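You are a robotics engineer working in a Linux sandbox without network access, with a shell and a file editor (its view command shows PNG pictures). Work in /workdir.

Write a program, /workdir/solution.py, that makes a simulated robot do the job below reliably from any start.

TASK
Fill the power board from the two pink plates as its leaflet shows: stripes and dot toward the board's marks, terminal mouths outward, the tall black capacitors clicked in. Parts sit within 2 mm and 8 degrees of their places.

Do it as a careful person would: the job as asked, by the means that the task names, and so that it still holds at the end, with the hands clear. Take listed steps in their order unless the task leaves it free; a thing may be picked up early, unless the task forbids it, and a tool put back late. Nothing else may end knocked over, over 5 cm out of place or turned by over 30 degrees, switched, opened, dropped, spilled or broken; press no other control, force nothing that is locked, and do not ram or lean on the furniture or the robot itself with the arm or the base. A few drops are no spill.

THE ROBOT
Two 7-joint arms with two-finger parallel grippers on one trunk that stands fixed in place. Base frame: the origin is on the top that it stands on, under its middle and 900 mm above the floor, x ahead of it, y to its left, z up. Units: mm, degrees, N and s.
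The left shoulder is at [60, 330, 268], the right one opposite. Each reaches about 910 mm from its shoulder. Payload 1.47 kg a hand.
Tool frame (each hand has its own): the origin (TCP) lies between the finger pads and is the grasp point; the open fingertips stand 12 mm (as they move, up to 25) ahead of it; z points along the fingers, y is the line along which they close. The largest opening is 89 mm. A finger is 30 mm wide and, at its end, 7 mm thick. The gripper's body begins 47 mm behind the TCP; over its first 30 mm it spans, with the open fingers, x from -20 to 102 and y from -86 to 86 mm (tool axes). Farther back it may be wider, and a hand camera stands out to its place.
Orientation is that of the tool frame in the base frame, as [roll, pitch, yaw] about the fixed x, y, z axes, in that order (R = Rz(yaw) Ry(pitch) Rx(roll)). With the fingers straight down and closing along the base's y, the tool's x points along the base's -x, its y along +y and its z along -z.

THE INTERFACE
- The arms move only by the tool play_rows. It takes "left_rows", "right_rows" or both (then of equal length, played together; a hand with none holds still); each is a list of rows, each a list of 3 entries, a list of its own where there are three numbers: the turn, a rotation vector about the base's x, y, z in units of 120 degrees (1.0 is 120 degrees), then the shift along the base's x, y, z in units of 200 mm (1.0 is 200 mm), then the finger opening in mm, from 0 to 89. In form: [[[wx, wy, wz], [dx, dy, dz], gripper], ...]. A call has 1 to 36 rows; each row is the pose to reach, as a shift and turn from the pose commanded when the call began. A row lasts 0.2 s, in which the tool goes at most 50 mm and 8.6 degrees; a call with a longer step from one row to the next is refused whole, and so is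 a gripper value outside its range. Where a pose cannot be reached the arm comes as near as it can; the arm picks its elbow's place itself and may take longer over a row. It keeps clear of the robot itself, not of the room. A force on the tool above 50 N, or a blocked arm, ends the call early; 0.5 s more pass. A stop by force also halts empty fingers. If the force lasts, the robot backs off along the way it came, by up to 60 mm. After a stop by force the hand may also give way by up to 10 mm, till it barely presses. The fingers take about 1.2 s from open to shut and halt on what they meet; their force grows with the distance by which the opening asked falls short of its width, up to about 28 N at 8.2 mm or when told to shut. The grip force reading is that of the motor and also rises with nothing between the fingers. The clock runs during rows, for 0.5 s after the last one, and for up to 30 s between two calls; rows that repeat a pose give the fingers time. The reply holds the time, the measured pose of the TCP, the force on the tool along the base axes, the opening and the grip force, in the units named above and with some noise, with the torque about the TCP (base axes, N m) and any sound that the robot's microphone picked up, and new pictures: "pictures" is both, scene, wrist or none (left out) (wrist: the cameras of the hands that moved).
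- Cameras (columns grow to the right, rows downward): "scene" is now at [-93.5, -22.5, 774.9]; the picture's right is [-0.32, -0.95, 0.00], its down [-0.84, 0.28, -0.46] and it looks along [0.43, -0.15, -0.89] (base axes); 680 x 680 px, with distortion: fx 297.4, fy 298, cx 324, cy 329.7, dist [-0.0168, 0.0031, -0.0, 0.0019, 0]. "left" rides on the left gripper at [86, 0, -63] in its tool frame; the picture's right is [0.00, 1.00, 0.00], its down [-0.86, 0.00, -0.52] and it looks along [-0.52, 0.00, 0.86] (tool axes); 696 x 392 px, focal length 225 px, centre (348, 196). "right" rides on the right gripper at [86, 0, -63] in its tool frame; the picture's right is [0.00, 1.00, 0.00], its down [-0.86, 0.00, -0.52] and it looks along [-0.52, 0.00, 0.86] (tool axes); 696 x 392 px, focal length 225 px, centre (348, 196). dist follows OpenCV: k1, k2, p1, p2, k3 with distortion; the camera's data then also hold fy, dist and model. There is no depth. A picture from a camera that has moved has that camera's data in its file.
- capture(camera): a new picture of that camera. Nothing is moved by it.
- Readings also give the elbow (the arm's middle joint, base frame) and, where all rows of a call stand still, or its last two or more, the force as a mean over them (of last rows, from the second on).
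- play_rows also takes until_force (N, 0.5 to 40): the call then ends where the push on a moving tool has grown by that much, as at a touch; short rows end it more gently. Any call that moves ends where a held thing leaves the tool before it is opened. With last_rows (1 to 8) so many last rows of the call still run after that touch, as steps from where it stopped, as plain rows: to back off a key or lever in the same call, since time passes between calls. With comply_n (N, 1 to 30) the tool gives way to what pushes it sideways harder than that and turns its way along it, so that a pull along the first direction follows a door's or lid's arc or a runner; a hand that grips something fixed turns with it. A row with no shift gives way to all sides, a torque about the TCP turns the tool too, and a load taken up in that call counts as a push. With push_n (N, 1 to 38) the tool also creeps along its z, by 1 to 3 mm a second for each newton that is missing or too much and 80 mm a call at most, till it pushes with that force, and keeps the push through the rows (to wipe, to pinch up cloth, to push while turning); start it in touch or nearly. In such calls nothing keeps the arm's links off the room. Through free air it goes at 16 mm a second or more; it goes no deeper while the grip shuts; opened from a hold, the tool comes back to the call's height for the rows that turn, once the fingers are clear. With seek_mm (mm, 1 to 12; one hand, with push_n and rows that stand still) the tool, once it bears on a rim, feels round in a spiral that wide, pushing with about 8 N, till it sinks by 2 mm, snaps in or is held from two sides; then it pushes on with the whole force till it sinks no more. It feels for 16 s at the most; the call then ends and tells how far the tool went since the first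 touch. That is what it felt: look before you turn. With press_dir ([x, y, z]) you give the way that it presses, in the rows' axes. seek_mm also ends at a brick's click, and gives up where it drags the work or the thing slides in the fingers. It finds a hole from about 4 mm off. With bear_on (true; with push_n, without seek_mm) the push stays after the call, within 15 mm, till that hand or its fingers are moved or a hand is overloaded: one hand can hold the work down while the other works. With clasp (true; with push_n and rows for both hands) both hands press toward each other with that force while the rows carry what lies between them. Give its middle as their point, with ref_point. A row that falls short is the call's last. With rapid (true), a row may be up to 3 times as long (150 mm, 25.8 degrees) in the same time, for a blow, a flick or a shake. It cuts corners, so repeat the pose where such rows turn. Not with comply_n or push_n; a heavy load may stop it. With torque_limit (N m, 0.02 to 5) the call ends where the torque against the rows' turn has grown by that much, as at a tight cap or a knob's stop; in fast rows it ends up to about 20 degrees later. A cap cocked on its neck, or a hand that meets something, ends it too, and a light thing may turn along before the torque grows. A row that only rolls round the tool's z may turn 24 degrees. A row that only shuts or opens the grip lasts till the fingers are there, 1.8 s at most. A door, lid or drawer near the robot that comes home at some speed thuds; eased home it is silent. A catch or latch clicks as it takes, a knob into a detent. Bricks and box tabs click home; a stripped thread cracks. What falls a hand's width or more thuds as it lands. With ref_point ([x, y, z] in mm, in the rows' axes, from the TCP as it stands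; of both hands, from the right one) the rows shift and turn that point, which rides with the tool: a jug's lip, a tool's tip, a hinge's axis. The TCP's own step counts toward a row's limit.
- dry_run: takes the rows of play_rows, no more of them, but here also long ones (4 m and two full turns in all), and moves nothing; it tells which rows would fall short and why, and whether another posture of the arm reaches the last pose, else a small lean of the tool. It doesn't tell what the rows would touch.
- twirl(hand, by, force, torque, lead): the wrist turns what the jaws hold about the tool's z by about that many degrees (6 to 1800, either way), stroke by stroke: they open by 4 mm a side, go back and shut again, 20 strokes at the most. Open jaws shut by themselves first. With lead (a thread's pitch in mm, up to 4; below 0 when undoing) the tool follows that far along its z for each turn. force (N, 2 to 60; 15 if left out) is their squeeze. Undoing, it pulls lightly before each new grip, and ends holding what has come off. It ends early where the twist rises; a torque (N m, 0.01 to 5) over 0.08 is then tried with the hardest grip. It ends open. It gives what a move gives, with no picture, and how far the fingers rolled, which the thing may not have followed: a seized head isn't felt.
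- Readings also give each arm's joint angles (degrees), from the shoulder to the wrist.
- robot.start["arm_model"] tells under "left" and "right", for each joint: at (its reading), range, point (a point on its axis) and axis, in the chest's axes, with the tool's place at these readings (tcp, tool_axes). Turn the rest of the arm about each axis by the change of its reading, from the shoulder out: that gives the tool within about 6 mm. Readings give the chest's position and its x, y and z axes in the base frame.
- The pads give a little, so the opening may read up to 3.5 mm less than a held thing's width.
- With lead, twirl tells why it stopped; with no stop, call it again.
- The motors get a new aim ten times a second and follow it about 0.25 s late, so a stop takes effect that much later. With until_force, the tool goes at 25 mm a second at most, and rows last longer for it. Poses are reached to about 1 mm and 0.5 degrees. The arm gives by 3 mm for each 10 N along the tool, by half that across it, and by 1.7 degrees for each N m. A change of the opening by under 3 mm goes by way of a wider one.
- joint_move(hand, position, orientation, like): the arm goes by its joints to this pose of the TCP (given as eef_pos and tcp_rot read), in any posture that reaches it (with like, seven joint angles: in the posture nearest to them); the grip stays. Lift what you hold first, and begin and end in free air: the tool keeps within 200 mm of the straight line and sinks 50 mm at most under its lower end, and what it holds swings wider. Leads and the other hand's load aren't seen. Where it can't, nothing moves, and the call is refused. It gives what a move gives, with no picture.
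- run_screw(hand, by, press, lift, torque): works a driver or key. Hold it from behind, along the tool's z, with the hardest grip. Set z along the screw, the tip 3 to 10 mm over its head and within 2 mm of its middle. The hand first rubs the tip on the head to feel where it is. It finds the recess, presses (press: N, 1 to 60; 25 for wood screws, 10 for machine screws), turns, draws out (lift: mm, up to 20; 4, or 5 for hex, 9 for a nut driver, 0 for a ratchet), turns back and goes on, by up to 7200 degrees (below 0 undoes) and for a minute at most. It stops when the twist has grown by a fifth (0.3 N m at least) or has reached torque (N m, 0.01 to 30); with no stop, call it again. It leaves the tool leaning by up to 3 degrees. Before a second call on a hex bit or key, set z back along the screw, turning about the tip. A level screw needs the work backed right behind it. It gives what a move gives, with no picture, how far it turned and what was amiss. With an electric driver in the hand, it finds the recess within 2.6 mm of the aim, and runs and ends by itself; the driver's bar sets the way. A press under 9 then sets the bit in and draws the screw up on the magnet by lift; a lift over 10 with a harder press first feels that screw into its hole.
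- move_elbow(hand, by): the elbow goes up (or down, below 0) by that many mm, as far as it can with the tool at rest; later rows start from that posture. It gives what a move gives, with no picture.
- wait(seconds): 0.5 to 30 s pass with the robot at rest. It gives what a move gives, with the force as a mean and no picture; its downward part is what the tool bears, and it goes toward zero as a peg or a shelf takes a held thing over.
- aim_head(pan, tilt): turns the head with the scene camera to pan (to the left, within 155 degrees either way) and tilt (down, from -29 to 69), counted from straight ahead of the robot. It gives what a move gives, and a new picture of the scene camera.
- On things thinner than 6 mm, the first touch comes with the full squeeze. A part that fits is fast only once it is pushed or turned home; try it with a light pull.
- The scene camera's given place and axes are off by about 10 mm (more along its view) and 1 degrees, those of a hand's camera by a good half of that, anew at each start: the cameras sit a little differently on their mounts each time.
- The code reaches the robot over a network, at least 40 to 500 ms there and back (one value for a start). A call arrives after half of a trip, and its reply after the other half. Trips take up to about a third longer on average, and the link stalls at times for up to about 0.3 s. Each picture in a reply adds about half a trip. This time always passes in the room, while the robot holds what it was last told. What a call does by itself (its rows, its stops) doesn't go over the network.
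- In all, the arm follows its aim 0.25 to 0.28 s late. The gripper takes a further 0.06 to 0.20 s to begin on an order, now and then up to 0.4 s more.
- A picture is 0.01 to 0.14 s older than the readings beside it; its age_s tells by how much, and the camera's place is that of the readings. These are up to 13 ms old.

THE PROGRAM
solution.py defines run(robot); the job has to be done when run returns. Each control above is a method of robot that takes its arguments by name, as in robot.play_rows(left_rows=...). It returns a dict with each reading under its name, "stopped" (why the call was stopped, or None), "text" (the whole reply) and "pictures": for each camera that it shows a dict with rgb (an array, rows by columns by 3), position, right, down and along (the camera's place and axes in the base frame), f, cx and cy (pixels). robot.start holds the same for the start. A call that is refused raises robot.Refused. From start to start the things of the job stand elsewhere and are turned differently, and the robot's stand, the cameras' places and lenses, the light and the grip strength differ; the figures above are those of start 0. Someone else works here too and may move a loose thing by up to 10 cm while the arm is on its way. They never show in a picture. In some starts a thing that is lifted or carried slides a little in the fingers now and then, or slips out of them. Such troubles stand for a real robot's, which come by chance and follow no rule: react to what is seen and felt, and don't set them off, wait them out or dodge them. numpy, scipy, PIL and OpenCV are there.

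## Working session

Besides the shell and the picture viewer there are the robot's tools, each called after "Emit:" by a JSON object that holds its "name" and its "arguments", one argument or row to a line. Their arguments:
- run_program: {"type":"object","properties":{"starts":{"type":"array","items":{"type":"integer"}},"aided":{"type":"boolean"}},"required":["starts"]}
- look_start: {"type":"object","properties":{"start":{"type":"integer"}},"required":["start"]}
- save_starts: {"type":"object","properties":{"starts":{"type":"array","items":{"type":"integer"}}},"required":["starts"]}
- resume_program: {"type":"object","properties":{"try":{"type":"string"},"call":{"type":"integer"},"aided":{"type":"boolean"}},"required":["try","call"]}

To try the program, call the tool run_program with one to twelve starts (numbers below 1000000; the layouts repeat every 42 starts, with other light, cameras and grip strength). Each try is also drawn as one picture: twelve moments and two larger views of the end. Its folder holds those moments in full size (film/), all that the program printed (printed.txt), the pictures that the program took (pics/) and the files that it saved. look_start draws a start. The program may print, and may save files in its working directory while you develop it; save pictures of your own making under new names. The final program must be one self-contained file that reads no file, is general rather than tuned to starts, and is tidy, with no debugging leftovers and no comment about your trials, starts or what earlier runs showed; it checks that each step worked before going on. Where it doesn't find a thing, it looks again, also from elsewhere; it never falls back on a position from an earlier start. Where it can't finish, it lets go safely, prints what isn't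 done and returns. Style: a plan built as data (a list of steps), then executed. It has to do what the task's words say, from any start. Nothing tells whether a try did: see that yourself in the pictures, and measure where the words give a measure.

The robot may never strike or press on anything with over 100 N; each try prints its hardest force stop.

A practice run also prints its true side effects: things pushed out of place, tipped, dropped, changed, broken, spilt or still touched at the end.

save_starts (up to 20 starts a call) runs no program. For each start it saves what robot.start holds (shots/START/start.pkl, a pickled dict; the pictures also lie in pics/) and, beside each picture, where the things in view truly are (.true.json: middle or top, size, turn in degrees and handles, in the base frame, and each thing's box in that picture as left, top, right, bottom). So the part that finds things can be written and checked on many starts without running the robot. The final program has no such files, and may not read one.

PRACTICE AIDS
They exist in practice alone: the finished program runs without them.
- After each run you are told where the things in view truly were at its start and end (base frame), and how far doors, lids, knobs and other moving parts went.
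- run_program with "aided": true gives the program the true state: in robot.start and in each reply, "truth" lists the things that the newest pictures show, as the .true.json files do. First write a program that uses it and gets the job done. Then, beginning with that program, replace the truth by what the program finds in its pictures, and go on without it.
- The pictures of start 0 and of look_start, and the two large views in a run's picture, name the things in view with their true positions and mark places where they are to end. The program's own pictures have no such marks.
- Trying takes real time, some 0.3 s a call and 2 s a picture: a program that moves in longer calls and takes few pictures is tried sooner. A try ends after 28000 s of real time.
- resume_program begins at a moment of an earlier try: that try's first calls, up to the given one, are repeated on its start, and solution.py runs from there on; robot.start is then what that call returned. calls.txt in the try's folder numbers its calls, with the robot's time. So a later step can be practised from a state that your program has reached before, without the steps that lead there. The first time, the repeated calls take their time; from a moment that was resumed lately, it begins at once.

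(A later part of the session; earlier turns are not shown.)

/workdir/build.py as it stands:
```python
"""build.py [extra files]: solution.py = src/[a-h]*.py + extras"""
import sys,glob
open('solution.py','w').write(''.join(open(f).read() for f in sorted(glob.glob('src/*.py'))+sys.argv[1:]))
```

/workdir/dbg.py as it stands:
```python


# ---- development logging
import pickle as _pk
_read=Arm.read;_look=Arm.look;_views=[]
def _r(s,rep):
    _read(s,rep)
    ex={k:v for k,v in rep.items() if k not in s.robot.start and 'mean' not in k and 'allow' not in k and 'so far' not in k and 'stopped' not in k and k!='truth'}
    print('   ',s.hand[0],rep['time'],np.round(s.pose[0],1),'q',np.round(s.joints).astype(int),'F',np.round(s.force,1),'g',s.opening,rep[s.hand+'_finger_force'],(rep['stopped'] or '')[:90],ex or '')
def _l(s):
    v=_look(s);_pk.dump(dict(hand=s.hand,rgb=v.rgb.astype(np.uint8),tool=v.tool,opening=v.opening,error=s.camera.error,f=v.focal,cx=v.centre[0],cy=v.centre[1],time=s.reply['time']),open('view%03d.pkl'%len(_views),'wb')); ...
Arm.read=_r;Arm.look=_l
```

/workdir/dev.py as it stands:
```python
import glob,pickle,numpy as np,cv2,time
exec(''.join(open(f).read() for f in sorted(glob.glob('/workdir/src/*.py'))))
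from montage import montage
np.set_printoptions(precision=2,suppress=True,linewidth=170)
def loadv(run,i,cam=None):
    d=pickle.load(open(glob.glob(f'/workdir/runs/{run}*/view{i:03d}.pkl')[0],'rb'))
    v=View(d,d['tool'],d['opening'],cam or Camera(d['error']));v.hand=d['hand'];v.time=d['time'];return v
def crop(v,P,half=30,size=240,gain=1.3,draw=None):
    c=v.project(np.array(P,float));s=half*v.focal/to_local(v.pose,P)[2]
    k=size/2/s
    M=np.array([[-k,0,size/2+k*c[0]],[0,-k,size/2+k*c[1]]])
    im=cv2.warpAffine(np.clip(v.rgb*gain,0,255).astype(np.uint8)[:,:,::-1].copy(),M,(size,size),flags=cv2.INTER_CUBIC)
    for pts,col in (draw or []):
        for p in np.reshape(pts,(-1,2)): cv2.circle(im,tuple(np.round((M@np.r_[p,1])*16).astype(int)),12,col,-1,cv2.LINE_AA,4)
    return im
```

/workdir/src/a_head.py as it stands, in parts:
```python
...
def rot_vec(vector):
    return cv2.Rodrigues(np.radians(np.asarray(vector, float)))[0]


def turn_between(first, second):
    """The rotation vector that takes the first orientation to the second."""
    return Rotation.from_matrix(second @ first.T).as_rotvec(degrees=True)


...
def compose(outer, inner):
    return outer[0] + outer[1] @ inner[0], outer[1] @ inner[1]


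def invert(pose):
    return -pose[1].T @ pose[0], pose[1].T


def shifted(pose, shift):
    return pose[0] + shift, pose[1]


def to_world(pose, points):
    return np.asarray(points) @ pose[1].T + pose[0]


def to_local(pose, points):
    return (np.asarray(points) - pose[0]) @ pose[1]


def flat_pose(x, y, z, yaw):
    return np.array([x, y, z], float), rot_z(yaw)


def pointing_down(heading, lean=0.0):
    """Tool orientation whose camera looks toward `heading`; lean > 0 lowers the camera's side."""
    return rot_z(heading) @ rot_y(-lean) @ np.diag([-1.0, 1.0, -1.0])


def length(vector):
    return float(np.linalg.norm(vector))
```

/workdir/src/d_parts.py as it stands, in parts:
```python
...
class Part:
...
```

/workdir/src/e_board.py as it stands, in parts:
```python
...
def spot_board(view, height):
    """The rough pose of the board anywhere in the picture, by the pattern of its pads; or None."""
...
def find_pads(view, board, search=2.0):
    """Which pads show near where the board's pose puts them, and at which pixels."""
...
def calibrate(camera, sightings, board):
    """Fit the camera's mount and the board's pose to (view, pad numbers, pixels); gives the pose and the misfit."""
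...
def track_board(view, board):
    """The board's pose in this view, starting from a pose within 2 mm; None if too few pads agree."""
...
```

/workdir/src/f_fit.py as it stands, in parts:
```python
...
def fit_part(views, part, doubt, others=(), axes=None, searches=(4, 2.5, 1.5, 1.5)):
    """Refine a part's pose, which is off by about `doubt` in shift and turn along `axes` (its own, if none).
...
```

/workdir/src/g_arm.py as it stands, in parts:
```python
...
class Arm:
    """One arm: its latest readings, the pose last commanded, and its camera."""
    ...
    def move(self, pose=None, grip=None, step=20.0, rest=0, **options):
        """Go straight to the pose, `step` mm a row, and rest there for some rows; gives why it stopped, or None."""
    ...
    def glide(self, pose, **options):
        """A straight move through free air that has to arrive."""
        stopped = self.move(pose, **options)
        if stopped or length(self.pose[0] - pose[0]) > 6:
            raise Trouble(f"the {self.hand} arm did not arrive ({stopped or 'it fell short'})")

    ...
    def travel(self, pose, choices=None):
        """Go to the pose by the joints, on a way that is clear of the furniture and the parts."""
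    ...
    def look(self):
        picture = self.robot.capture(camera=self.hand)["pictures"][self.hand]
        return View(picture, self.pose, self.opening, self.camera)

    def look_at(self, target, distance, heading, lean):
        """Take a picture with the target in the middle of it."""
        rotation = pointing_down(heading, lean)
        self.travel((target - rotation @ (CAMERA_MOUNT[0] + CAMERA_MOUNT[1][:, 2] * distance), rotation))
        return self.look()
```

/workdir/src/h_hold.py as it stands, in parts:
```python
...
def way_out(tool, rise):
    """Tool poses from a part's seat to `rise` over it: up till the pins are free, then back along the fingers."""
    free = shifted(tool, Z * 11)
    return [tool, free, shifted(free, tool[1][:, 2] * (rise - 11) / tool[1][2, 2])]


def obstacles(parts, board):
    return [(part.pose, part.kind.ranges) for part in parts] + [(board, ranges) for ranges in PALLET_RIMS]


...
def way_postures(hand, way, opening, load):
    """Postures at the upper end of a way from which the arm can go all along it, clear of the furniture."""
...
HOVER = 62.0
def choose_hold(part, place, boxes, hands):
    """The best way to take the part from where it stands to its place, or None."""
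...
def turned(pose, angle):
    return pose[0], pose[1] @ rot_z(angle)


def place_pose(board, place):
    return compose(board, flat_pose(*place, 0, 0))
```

```bash
sort -n /tmp/a.txt /tmp/b.txt
```

```text
0 l180/0 l180/0 l90/0 r180/0 r0/0 l-90/0 r0/0 r180/0 r150/0 r0/0 r180/0 r180/0 l180/0 l180/0 l-90/0 r0/0 r180/0 34s
1 l180/0 l0/0 l90/0 r180/0 r90/0 l180/0 r0/0 r180/0 r150/0 r150/0 r180/0 r180/0 l0/0 l0/0 l90/0 r0/0 r180/0 34s
2 l0/0 l0/0 l90/0 r180/0 r0/0 l0/0 r0/0 r180/0 r-30/0 r180/0 r180/0 r0/0 l0/0 l180/0 l90/0 r0/0 r180/0 31s
3 l180/0 l180/0 l90/0 r180/0 r0/0 l180/0 r0/0 r180/0 r150/0 r-30/0 r180/0 r180/0 l0/0 l0/0 l90/12 r0/0 r180/0 33s
4 l180/0 l180/0 l90/0 r180/0 r180/0 l0/0 r0/0 r180/0 r150/0 r150/0 r180/0 r0/0 l0/0 l0/0 l90/0 r0/0 r180/0 30s
5 l180/0 l180/0 l-90/0 r180/0 r0/0 l0/0 r0/0 r180/0 r150/0 r0/0 r180/0 r180/0 l180/0 l180/0 l90/0 r0/0 r180/0 31s
6 l180/0 l180/0 l-90/0 r180/0 r180/0 l180/0 r0/0 r180/0 r150/0 r150/0 r180/0 r180/0 l0/0 r180/0 l90/12 r0/0 r180/0 35s
7 l180/0 l180/0 l90/0 r90/0 r0/0 l180/0 r0/0 r180/0 r150/0 r-30/0 r180/0 r180/0 l0/20 l0/0 l90/20 r0/0 r180/0 39s
8 l0/0 l180/0 l90/0 r180/0 r0/0 l180/0 r180/0 r180/0 r150/0 r-30/0 r180/0 r180/0 l0/0 l0/0 l90/0 r0/0 r180/0 31s
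9 l180/0 l180/0 l-90/0 r90/0 r180/0 l180/0 r180/0 r180/0 r-30/0 r150/0 r180/0 r0/0 l0/0 l180/0 l90/0 r0/0 r180/0 30s
10 l0/0 l180/0 l90/0 r180/0 r90/0 l180/0 r0/0 r180/0 r-30/0 r180/0 r180/0 r180/0 l0/12 l180/0 l90/20 r0/0 r180/0 38s
11 l180/0 l180/0 l-90/0 r180/0 r0/0 l180/0 r0/0 r180/0 r150/0 r180/0 r180/0 r0/0 l0/12 l180/0 l90/12 r0/0 r180/0 39s
12 l180/0 l180/0 l90/0 r180/0 r-90/20 l180/0 r0/0 r180/0 r150/0 r180/0 r180/0 r180/0 l0/0 l180/0 l90/0 r0/0 r180/0 37s
13 l180/0 l180/0 l90/0 r180/0 r180/0 l-90/12 r180/0 r180/0 r150/0 r150/0 r180/0 r180/0 l180/0 l180/0 l90/0 r0/0 r180/0 42s
14 l180/0 l180/0 l-90/0 r180/0 r180/0 l180/0 r180/0 r180/0 r150/0 r150/0 r180/0 r180/0 potte NONE l180/0 l90/12 r0/0 r180/0 48s
15 l180/0 l180/0 l90/0 r180/0 r0/0 l180/0 r180/0 r180/0 r-30/0 r150/0 r180/0 r0/0 l0/26 l180/0 r90/26 r0/0 r180/0 47s
16 l180/0 l180/0 l90/0 r180/0 r180/0 l180/0 r180/0 r180/0 r150/0 r150/0 r180/0 r180/0 potte NONE l180/0 l90/12 r0/0 r180/0 44s
17 l180/0 l180/0 l90/0 r90/0 r180/0 l-90/0 r180/0 r180/0 r150/0 r150/0 r180/0 r180/0 potte NONE l180/0 l90/26 r0/0 r180/0 48s
18 l0/0 l180/0 l90/0 r180/0 r180/0 l180/0 r0/0 r180/0 r150/0 r150/0 r180/0 r180/0 l0/12 l0/0 l90/12 r0/0 r180/0 37s
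19 l180/0 l180/0 l-90/0 r180/0 r180/0 l180/0 r180/0 r180/0 r150/0 r0/0 r180/0 r180/0 l0/12 l180/0 l90/20 r0/0 r180/0 37s
20 l180/0 l180/0 l90/0 r90/0 r0/0 l180/0 r0/0 r180/0 r150/0 r-30/0 r180/0 r180/0 l0/0 l180/0 l90/0 r0/0 r180/0 30s
21 l180/0 l180/0 l90/0 r180/0 r180/0 l180/0 r0/0 r180/0 r-30/0 r150/0 r180/0 r0/0 l0/0 l180/0 l90/0 r0/0 r180/0 29s
22 l0/0 l180/0 l90/0 r180/0 r90/0 l180/0 r180/0 r180/0 r150/0 r150/0 r180/0 r180/0 l0/0 l180/0 l90/0 r0/0 r180/0 30s
23 l180/0 l180/0 l-90/0 r180/0 r0/0 l180/0 r0/0 r180/0 r150/0 r-30/0 r180/0 r180/0 potte NONE l0/0 l90/12 r0/0 r180/0 43s
24 l180/0 l180/0 l90/0 r90/0 r-90/12 l180/0 r0/0 r180/0 r-30/0 r150/0 r180/0 r180/0 l180/0 l180/0 l90/0 r180/0 r180/0 36s
25 l180/0 l0/0 l90/0 r90/0 r180/0 l180/0 r180/0 r180/0 r150/0 r180/0 r180/0 r180/0 l0/0 l0/0 l90/0 r0/0 r180/0 29s
26 l180/0 l180/0 l-90/0 r180/0 r0/0 l-90/0 r0/0 r180/0 r150/0 r180/0 r180/0 r180/0 l180/0 l180/0 l90/0 r0/0 r180/0 33s
27 l180/0 l180/0 l-90/0 r180/0 r180/0 l-90/0 r0/0 r180/0 r-30/0 r150/0 r180/0 r180/0 l180/0 l180/0 l-90/0 r0/0 r180/0 31s
28 l180/0 l180/0 l90/0 r180/0 r180/0 l180/0 r0/0 r180/0 r150/0 r180/0 r180/0 r0/0 l0/0 l180/0 l90/0 r0/0 r180/0 30s
29 l0/0 l180/0 l90/0 r90/0 r0/0 l180/0 r0/0 r180/0 r150/0 r150/0 r180/0 r180/0 l0/12 l0/0 l90/12 r0/0 r180/0 37s
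30 l180/0 l180/0 l90/0 r180/0 r180/0 l180/0 r180/0 r180/0 r150/0 r150/0 r180/0 r180/0 l0/20 l180/0 l90/12 r0/0 r180/0 38s
31 l0/0 l180/0 l90/0 r180/0 r180/0 l0/0 r0/0 r180/0 r150/0 r150/0 r180/0 r180/0 l180/0 l0/0 l-90/0 r0/0 r180/0 31s
```

```bash
cd /workdir
cat > exp2.py <<'E'
def settle(arm,pose,held=None,tol=0.25,tries=3):
    held=held or (np.zeros(3),np.eye(3))
    for _ in range(tries):
        now,want=compose(arm.pose,held),compose(pose,held)
        err=want[0]-now[0];tw=turn_between(now[1],want[1])
        if length(err)<tol and length(tw)<0.5: break
        a=compose(arm.aim,held)
        arm.move(compose((a[0]+err,rot_vec(tw)@a[1]),invert(held)),rest=1)
    print('  settled',np.round(compose(arm.pose,held)[0]-compose(pose,held)[0],2))
def sh(p): return np.round(np.r_[p[0],Rotation.from_matrix(p[1]).as_euler('xyz',degrees=True)],2)
def run(robot):
    arms={h:Arm(robot,h) for h in('left','right')};L,A=arms.values()
    T={t['name']:t for t in robot.start['truth']}
    g=lambda n,z:flat_pose(*T[n]['centre'][:2],z,T[n]['yaw'])
    LP=[('transformer',0,0,0),('reg',-1,-72,270),('choke',-54,0,270),('bridge',-54,-72,0),('film',-100,0,270),('film',-100,-72,0),('mains',-146,-38,270)]
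    RP=[('fuse',0,0,0),('term',0,48,90),('term',0,96,270),('relay',46,16,270),('relay',46,86,90),('filter',94,0,180),('filter',94,48,90),('filter',94,96,270),('snap',144,26,0),('snap',145,87,90)]
    parts=[Part(KEY[k],compose(g(n,12),flat_pose(x,y,0,a))) for n,P in (('potted transformer',LP),('upright fuse holder',RP)) for k,x,y,a in P]
    L.glide((np.array([330,0,330.]),L.aim[1]),step=45)
    PARK={'left':(np.array([330,450,260.]),pointing_down(-90)),'right':(np.array([210,-590,260.]),pointing_down(-60))}
    A.travel(PARK['right'])
    c=np.r_[T['solder pallet']['centre'][:2],19]
    def cal(arm,views):
        S=[]
        for d,h,l in views:
            v=arm.look_at(c,d,h,l);b=spot_board(v,19);S.append((v,*find_pads(v,b)))
        board,mis=calibrate(arm.camera,S,b);print('cal',sh(board),np.round(arm.camera.error,2),mis);return board
    todo=list(parts);cur=None
    for kind,pl,hand,tests in ((FILM,0,'left',((0.7,0,0),(1.2,0,0),(1.8,0,0),(0,-1.2,0),(0,1.2,0),(0,2,1),(-2,-1,2))),(BRIDGE,0,'left',((0.8,0,0),(-.8,0,0),(1.5,1.5,1))),(TRANSFORMER,0,'left',((0.8,0,0),(-.8,0,0),(1.5,1.5,1))),(REGULATOR,0,'left',()),
                          (FILTER,0,'right',((0.8,0,0),(-.8,0,0),(0,.8,0),(0,-.8,0),(1.5,1.5,1))),(SNAP_IN,0,'right',())):
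      try:
        arm=arms[hand]
        if cur is not arm:
            if cur: cur.travel(PARK[cur.hand])
            cur=arm;board=cal(arm,((220,0,-20),(180,90,-10),(170,-120,0),(190,170,-10)) if hand=='left' else ((220,0,-20),(180,90,-10),(170,-90,0),(190,150,-10)))
        p=[q for q in todo if q.kind is kind][0];todo.remove(p);others=[q for q in parts if q is not p]
        hold=choose_hold(p,place_pose(board,kind.places[pl]),obstacles(others,board),(hand,))
        print('==',kind.name,sh(hold.tool),hold.turn)
        way=way_out(compose(p.pose,hold.tool),HOVER)
        arm.travel(way[2],way_postures(hand,way,hold.opening,None))
        arm.move(grip=hold.opening,rest=2)
        v=arm.look();p.pose,q=fit_part([v],p,STANDING,others);print('  fit',sh(p.pose),q)
        way=way_out(compose(p.pose,hold.tool),HOVER)
        arm.glide(way[1]);settle(arm,way[1],invert(hold.tool))
        v=arm.look();p.pose,q=fit_part([v],p,STANDING,others);print('  fit near',sh(p.pose),q)
        way=way_out(compose(p.pose,hold.tool),HOVER)
        arm.glide(way[0],step=5);settle(arm,way[0],invert(hold.tool))
        arm.move(grip=0,rest=2)
        held=compose(invert(arm.pose),p.pose);print('  held',sh(held))
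        arm.move(shifted(arm.aim,Z*11),step=3,rest=2)
        arm.glide(way[2])
        arm.load=to_world(held,kind.hull)
        def inhand(v,held):
            pose,q=fit_part([v],Part(kind,compose(v.tool,held)),np.array([3,2,.05,.5,2,5.]),others,v.tool[1])
            h=compose(invert(v.tool),pose);print('  inhand',sh(h),q);return h
        held=inhand(arm.look(),held)
        def seat(): return compose(turned(place_pose(board,kind.places[pl]),hold.turn),invert(held))
        way=way_out(seat(),HOVER)
        arm.travel(way[2],way_postures(hand,way,hold.opening,arm.load))
        v=arm.look();b=track_board(v,board);print('  board',b and sh(b));board=b or board;held=inhand(v,held)
        arm.glide(shifted(seat(),Z*10))
        v=arm.look();b=track_board(v,board);print('  board near',b and sh(b));board=b or board;held=inhand(v,held)
        for dx,dy,seek in ((0,0,0),)+tests+(((0,0,0),) if tests else ()):
            off=place_pose(board,(0,0))[1]@[dx,dy,0]
            top=shifted(seat(),off+Z*8.5)
            arm.move(shifted(arm.aim,Z*(top[0][2]-arm.pose[0][2])),step=3)
            arm.move(top,rest=1);settle(arm,top,held)
            if seek==2:
                arm.move(rest=3,push_n=12,seek_mm=4,press_dir=[0,0,-1]);print(arm.reply['text'][:400]);arm.aim=arm.pose
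            else: arm.move(shifted(arm.aim,-Z*12),step=1.5,until_force=6)
            print('  TEST',dx,dy,seek,'left',np.round(to_local(turned(place_pose(board,kind.places[pl]),0),compose(arm.pose,held)[0]),2),arm.force)
            if seek==1 or (not tests and compose(arm.pose,held)[0][2]>20.5):
                arm.move(rest=3,push_n=12 if tests else 30,seek_mm=4,press_dir=[0,0,-1]);print(arm.reply['text'][:400]);arm.aim=arm.pose
                print('  SEEK left',np.round(to_local(turned(place_pose(board,kind.places[pl]),0),compose(arm.pose,held)[0]),2),arm.force)
            if seek: held=inhand(arm.look(),held)
        arm.move(grip=hold.opening,rest=2);arm.load=None
        p.pose=turned(place_pose(board,kind.places[pl]),hold.turn)
        arm.move(shifted(arm.aim,Z*HOVER))
        v=arm.look();b=track_board(v,board);pose,q=fit_part([v],p,STANDING,others);print('  final',sh(compose(invert(place_pose(b or board,kind.places[pl])),pose)),q)
      except Exception as e:
        import traceback;traceback.print_exc(file=__import__('sys').stdout);break
E
python build.py dbg.py exp2.py; sort -n /tmp/a.txt /tmp/b.txt | tail -10
```

```text
24 l180/0 l180/0 l90/0 r90/0 r-90/12 l180/0 r0/0 r180/0 r-30/0 r150/0 r180/0 r180/0 l180/0 l180/0 l90/0 r180/0 r180/0 36s
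25 l180/0 l0/0 l90/0 r90/0 r180/0 l180/0 r180/0 r180/0 r150/0 r180/0 r180/0 r180/0 l0/0 l0/0 l90/0 r0/0 r180/0 29s
26 l180/0 l180/0 l-90/0 r180/0 r0/0 l-90/0 r0/0 r180/0 r150/0 r180/0 r180/0 r180/0 l180/0 l180/0 l90/0 r0/0 r180/0 33s
27 l180/0 l180/0 l-90/0 r180/0 r180/0 l-90/0 r0/0 r180/0 r-30/0 r150/0 r180/0 r180/0 l180/0 l180/0 l-90/0 r0/0 r180/0 31s
28 l180/0 l180/0 l90/0 r180/0 r180/0 l180/0 r0/0 r180/0 r150/0 r180/0 r180/0 r0/0 l0/0 l180/0 l90/0 r0/0 r180/0 30s
29 l0/0 l180/0 l90/0 r90/0 r0/0 l180/0 r0/0 r180/0 r150/0 r150/0 r180/0 r180/0 l0/12 l0/0 l90/12 r0/0 r180/0 37s
30 l180/0 l180/0 l90/0 r180/0 r180/0 l180/0 r180/0 r180/0 r150/0 r150/0 r180/0 r180/0 l0/20 l180/0 l90/12 r0/0 r180/0 38s
31 l0/0 l180/0 l90/0 r180/0 r180/0 l0/0 r0/0 r180/0 r150/0 r150/0 r180/0 r180/0 l180/0 l0/0 l-90/0 r0/0 r180/0 31s
32 l180/0 l180/0 l90/0 r180/0 l180/0 l180/0 r0/0 r180/0 r150/0 r150/0 r180/0 r0/0 l180/0 l180/0 l90/0 r0/0 r180/0 32s
33 l180/0 l0/0 l-90/0 r180/0 l-90/0 l180/0 r180/0 r180/0 r150/0 r0/0 r180/0 r180/0 l180/0 l180/0 l-90/0 r0/0 r180/0 29s
```

Emit:
{"name": "run_program", "arguments": {
  "starts": [0],
  "aided": true
}}

```text
start 0: the program ran to its end; ended at 461 s after 339 calls; force stops 0; side effects: none; picture: runs/010_start0/film.png
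truly, at the start (base frame, mm): solder pallet middle [307.0, -216.0, 12.0], turned -102.0 degrees; potted transformer middle [266.0, 110.0, 25.0], turned 20.0 degrees; finned regulator middle [289.0, 42.0, 27.0], turned -70.0 degrees; ring choke middle [215.0, 92.0, 24.0], turned -70.0 degrees; bridge rectifier middle [240.0, 24.0, 14.0], turned 20.0 degrees; film capacitor middle [172.0, 76.0, 18.0], turned -70.0 degrees; film capacitor middle [197.0, 8.0, 18.0], turned 20.0 degrees; mains terminal middle [142.0, 25.0, 18.0], turned -70.0 degrees; filter capacitor middle [318.0, -422.0, 21.0], turned -85.0 degrees; filter capacitor middle [322.0, -470.0, 21.0], turned 95.0 degrees; filter capacitor middle [326.0, -518.0, 21.0], turned -175.0 degrees; upright fuse holder middle [232.0, -525.0, 21.0], turned 5.0 degrees; output relay middle [271.0, -436.0, 19.0], turned 95.0 degrees; output relay middle [277.0, -505.0, 19.0], turned -85.0 degrees; output terminal middle [225.0, -429.0, 18.0], turned -85.0 degrees; output terminal middle [228.0, -477.0, 18.0], turned 95.0 degrees
truly, at the end (base frame, mm): solder pallet middle [307.0, -216.0, 12.0], turned -102.0 degrees; potted transformer middle [374.0, -152.0, 32.0], turned -102.0 degrees; finned regulator middle [339.0, -307.0, 35.0], turned -103.0 degrees; ring choke middle [215.0, 92.0, 24.0], turned -70.0 degrees; bridge rectifier middle [323.0, -177.0, 21.0], turned -102.0 degrees; film capacitor middle [297.0, -128.0, 25.0], turned -102.0 degrees; film capacitor middle [197.0, 8.0, 18.0], turned 20.0 degrees; mains terminal middle [142.0, 25.0, 18.0], turned -70.0 degrees; filter capacitor middle [318.0, -422.0, 21.0], turned -85.0 degrees; filter capacitor middle [322.0, -470.0, 21.0], turned 95.0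 degrees; filter capacitor middle [316.0, -213.0, 28.0], turned -103.0 degrees; upright fuse holder middle [232.0, -525.0, 21.0], turned 5.0 degrees; output relay middle [271.0, -436.0, 19.0], turned 95.0 degrees; output relay middle [277.0, -505.0, 19.0], turned -85.0 degrees; output terminal middle [225.0, -429.0, 18.0], turned -85.0 degrees; output terminal middle [228.0, -477.0, 18.0], turned 95.0 degrees
[-0.1  0.1  0.5] g 25.0 28.4  
  held [   0.28    0.56   40.8   179.89    0.2  -179.84]
    r 434.6 [ 373.9 -487.1   63.6] q [   9   26  -45  122 -153  -43  -59] F [-0.3 -0.1 -0.2] g 25.0 27.7  
    r 435.8 [ 373.3 -486.3  113.8] q [  14   20  -50  120 -160  -49  -52] F [-0.3 -1.2 -0.2] g 25.0 28.0  
    VIEW 45
  inhand [ 3.0000e-01 -5.0000e-02  4.0820e+01  1.7979e+02 -1.7000e-01 -1.7940e+02] 0.8797250859106529
    r 439.4 [ 375.1 -458.8  190.7] q [ -46    2   10  123 -159  -53  -53] F [ 0.1  0.  -0.5] g 25.0 28.1  
    r 441.9 [ 328.6 -464.1  170. ] q [-124  -18   86  127 -158  -56  -53] F [-0.3  0.1 -0.2] g 25.0 27.8  
    r 443.9 [ 293.  -445.9  230.1] q [ -95  -22   53  129 -160  -66  -51] F [-0.7  0.1 -0.3] g 25.0 27.9  
    r 446.7 [ 359.6 -315.3  194.3] q [ -36   -1   20  128 -157  -58   22] F [ 0.4 -0.6 -0.1] g 25.0 28.0  
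    r 449.9 [ 361.2 -212.2  122.3] q [  81   21  -72  126 -154  -50   95] F [-0.9 -0.2  0. ] g 25.0 28.1  
    VIEW 46
  board [ 306.97 -215.87   19.01    0.      0.   -101.76]
  inhand [   0.47    0.2    40.84 -179.87   -0.4  -179.93] 0.9003436426116839
    r 451.4 [ 360.2 -212.4   69.6] q [  72   26  -63  129 -146  -44   87] F [ 0.2 -0.6  0.3] g 25.0 27.8  
    VIEW 47
  board near [ 307.04 -215.78   19.15    0.      0.   -101.76]
  inhand [ 2.5000e-01  3.0000e-02  4.0860e+01  1.7991e+02 -1.9000e-01  1.7988e+02] 0.8969072164948454
    r 452.6 [ 360.2 -212.4   68.6] q [  72   26  -63  129 -146  -44   87] F [-0.7  1.   0.1] g 25.0 27.6  
    r 453.6 [ 360.2 -212.3   68.7] q [  72   26  -63  129 -146  -44   87] F [-0.3  0.1 -0.8] g 25.0 27.9  
    r 454.6 [ 361.  -212.9   67.5] q [  72   26  -63  130 -145  -43   87] F [ 0.   0.1 -0.6] g 25.0 27.6  
    r 455.6 [ 360.9 -213.4   69.2] q [  72   26  -63  129 -146  -44   87] F [-1.   1.1 -0.9] g 25.0 27.8  
    r 456.5 [ 361.  -212.7   68.7] q [  72   26  -63  129 -146  -44   87] F [ 0.  -0.6  0.4] g 25.0 27.2  
  settled [0.17 0.02 0.18]
    r 458.5 [ 360.7 -212.7   60.4] q [  71   27  -61  130 -144  -42   86] F [ 0.9 -0.7 -2.9] g 25.0 27.9 stopped in row 7 (right hand): the force on the tool changed by as much as was asked; the  {'heard': 'snap'}
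  TEST 0 0 0 left [-0.06 -0.06  0.38] [ 0.9 -0.7 -2.9]
    r 459.9 [ 360.6 -212.7   60.9] q [  71   27  -62  130 -144  -42   86] F [ 0.  -0.1 -0.5] g 32.4 0.1  
    r 461.3 [ 361.  -212.3  123.8] q [  82   21  -73  126 -154  -50   95] F [0.9 0.5 0. ] g 32.4 0.1  
    VIEW 48
  final [-0.3  -0.01  0.07 -0.    0.   -0.04] 0.9739583333333334
```

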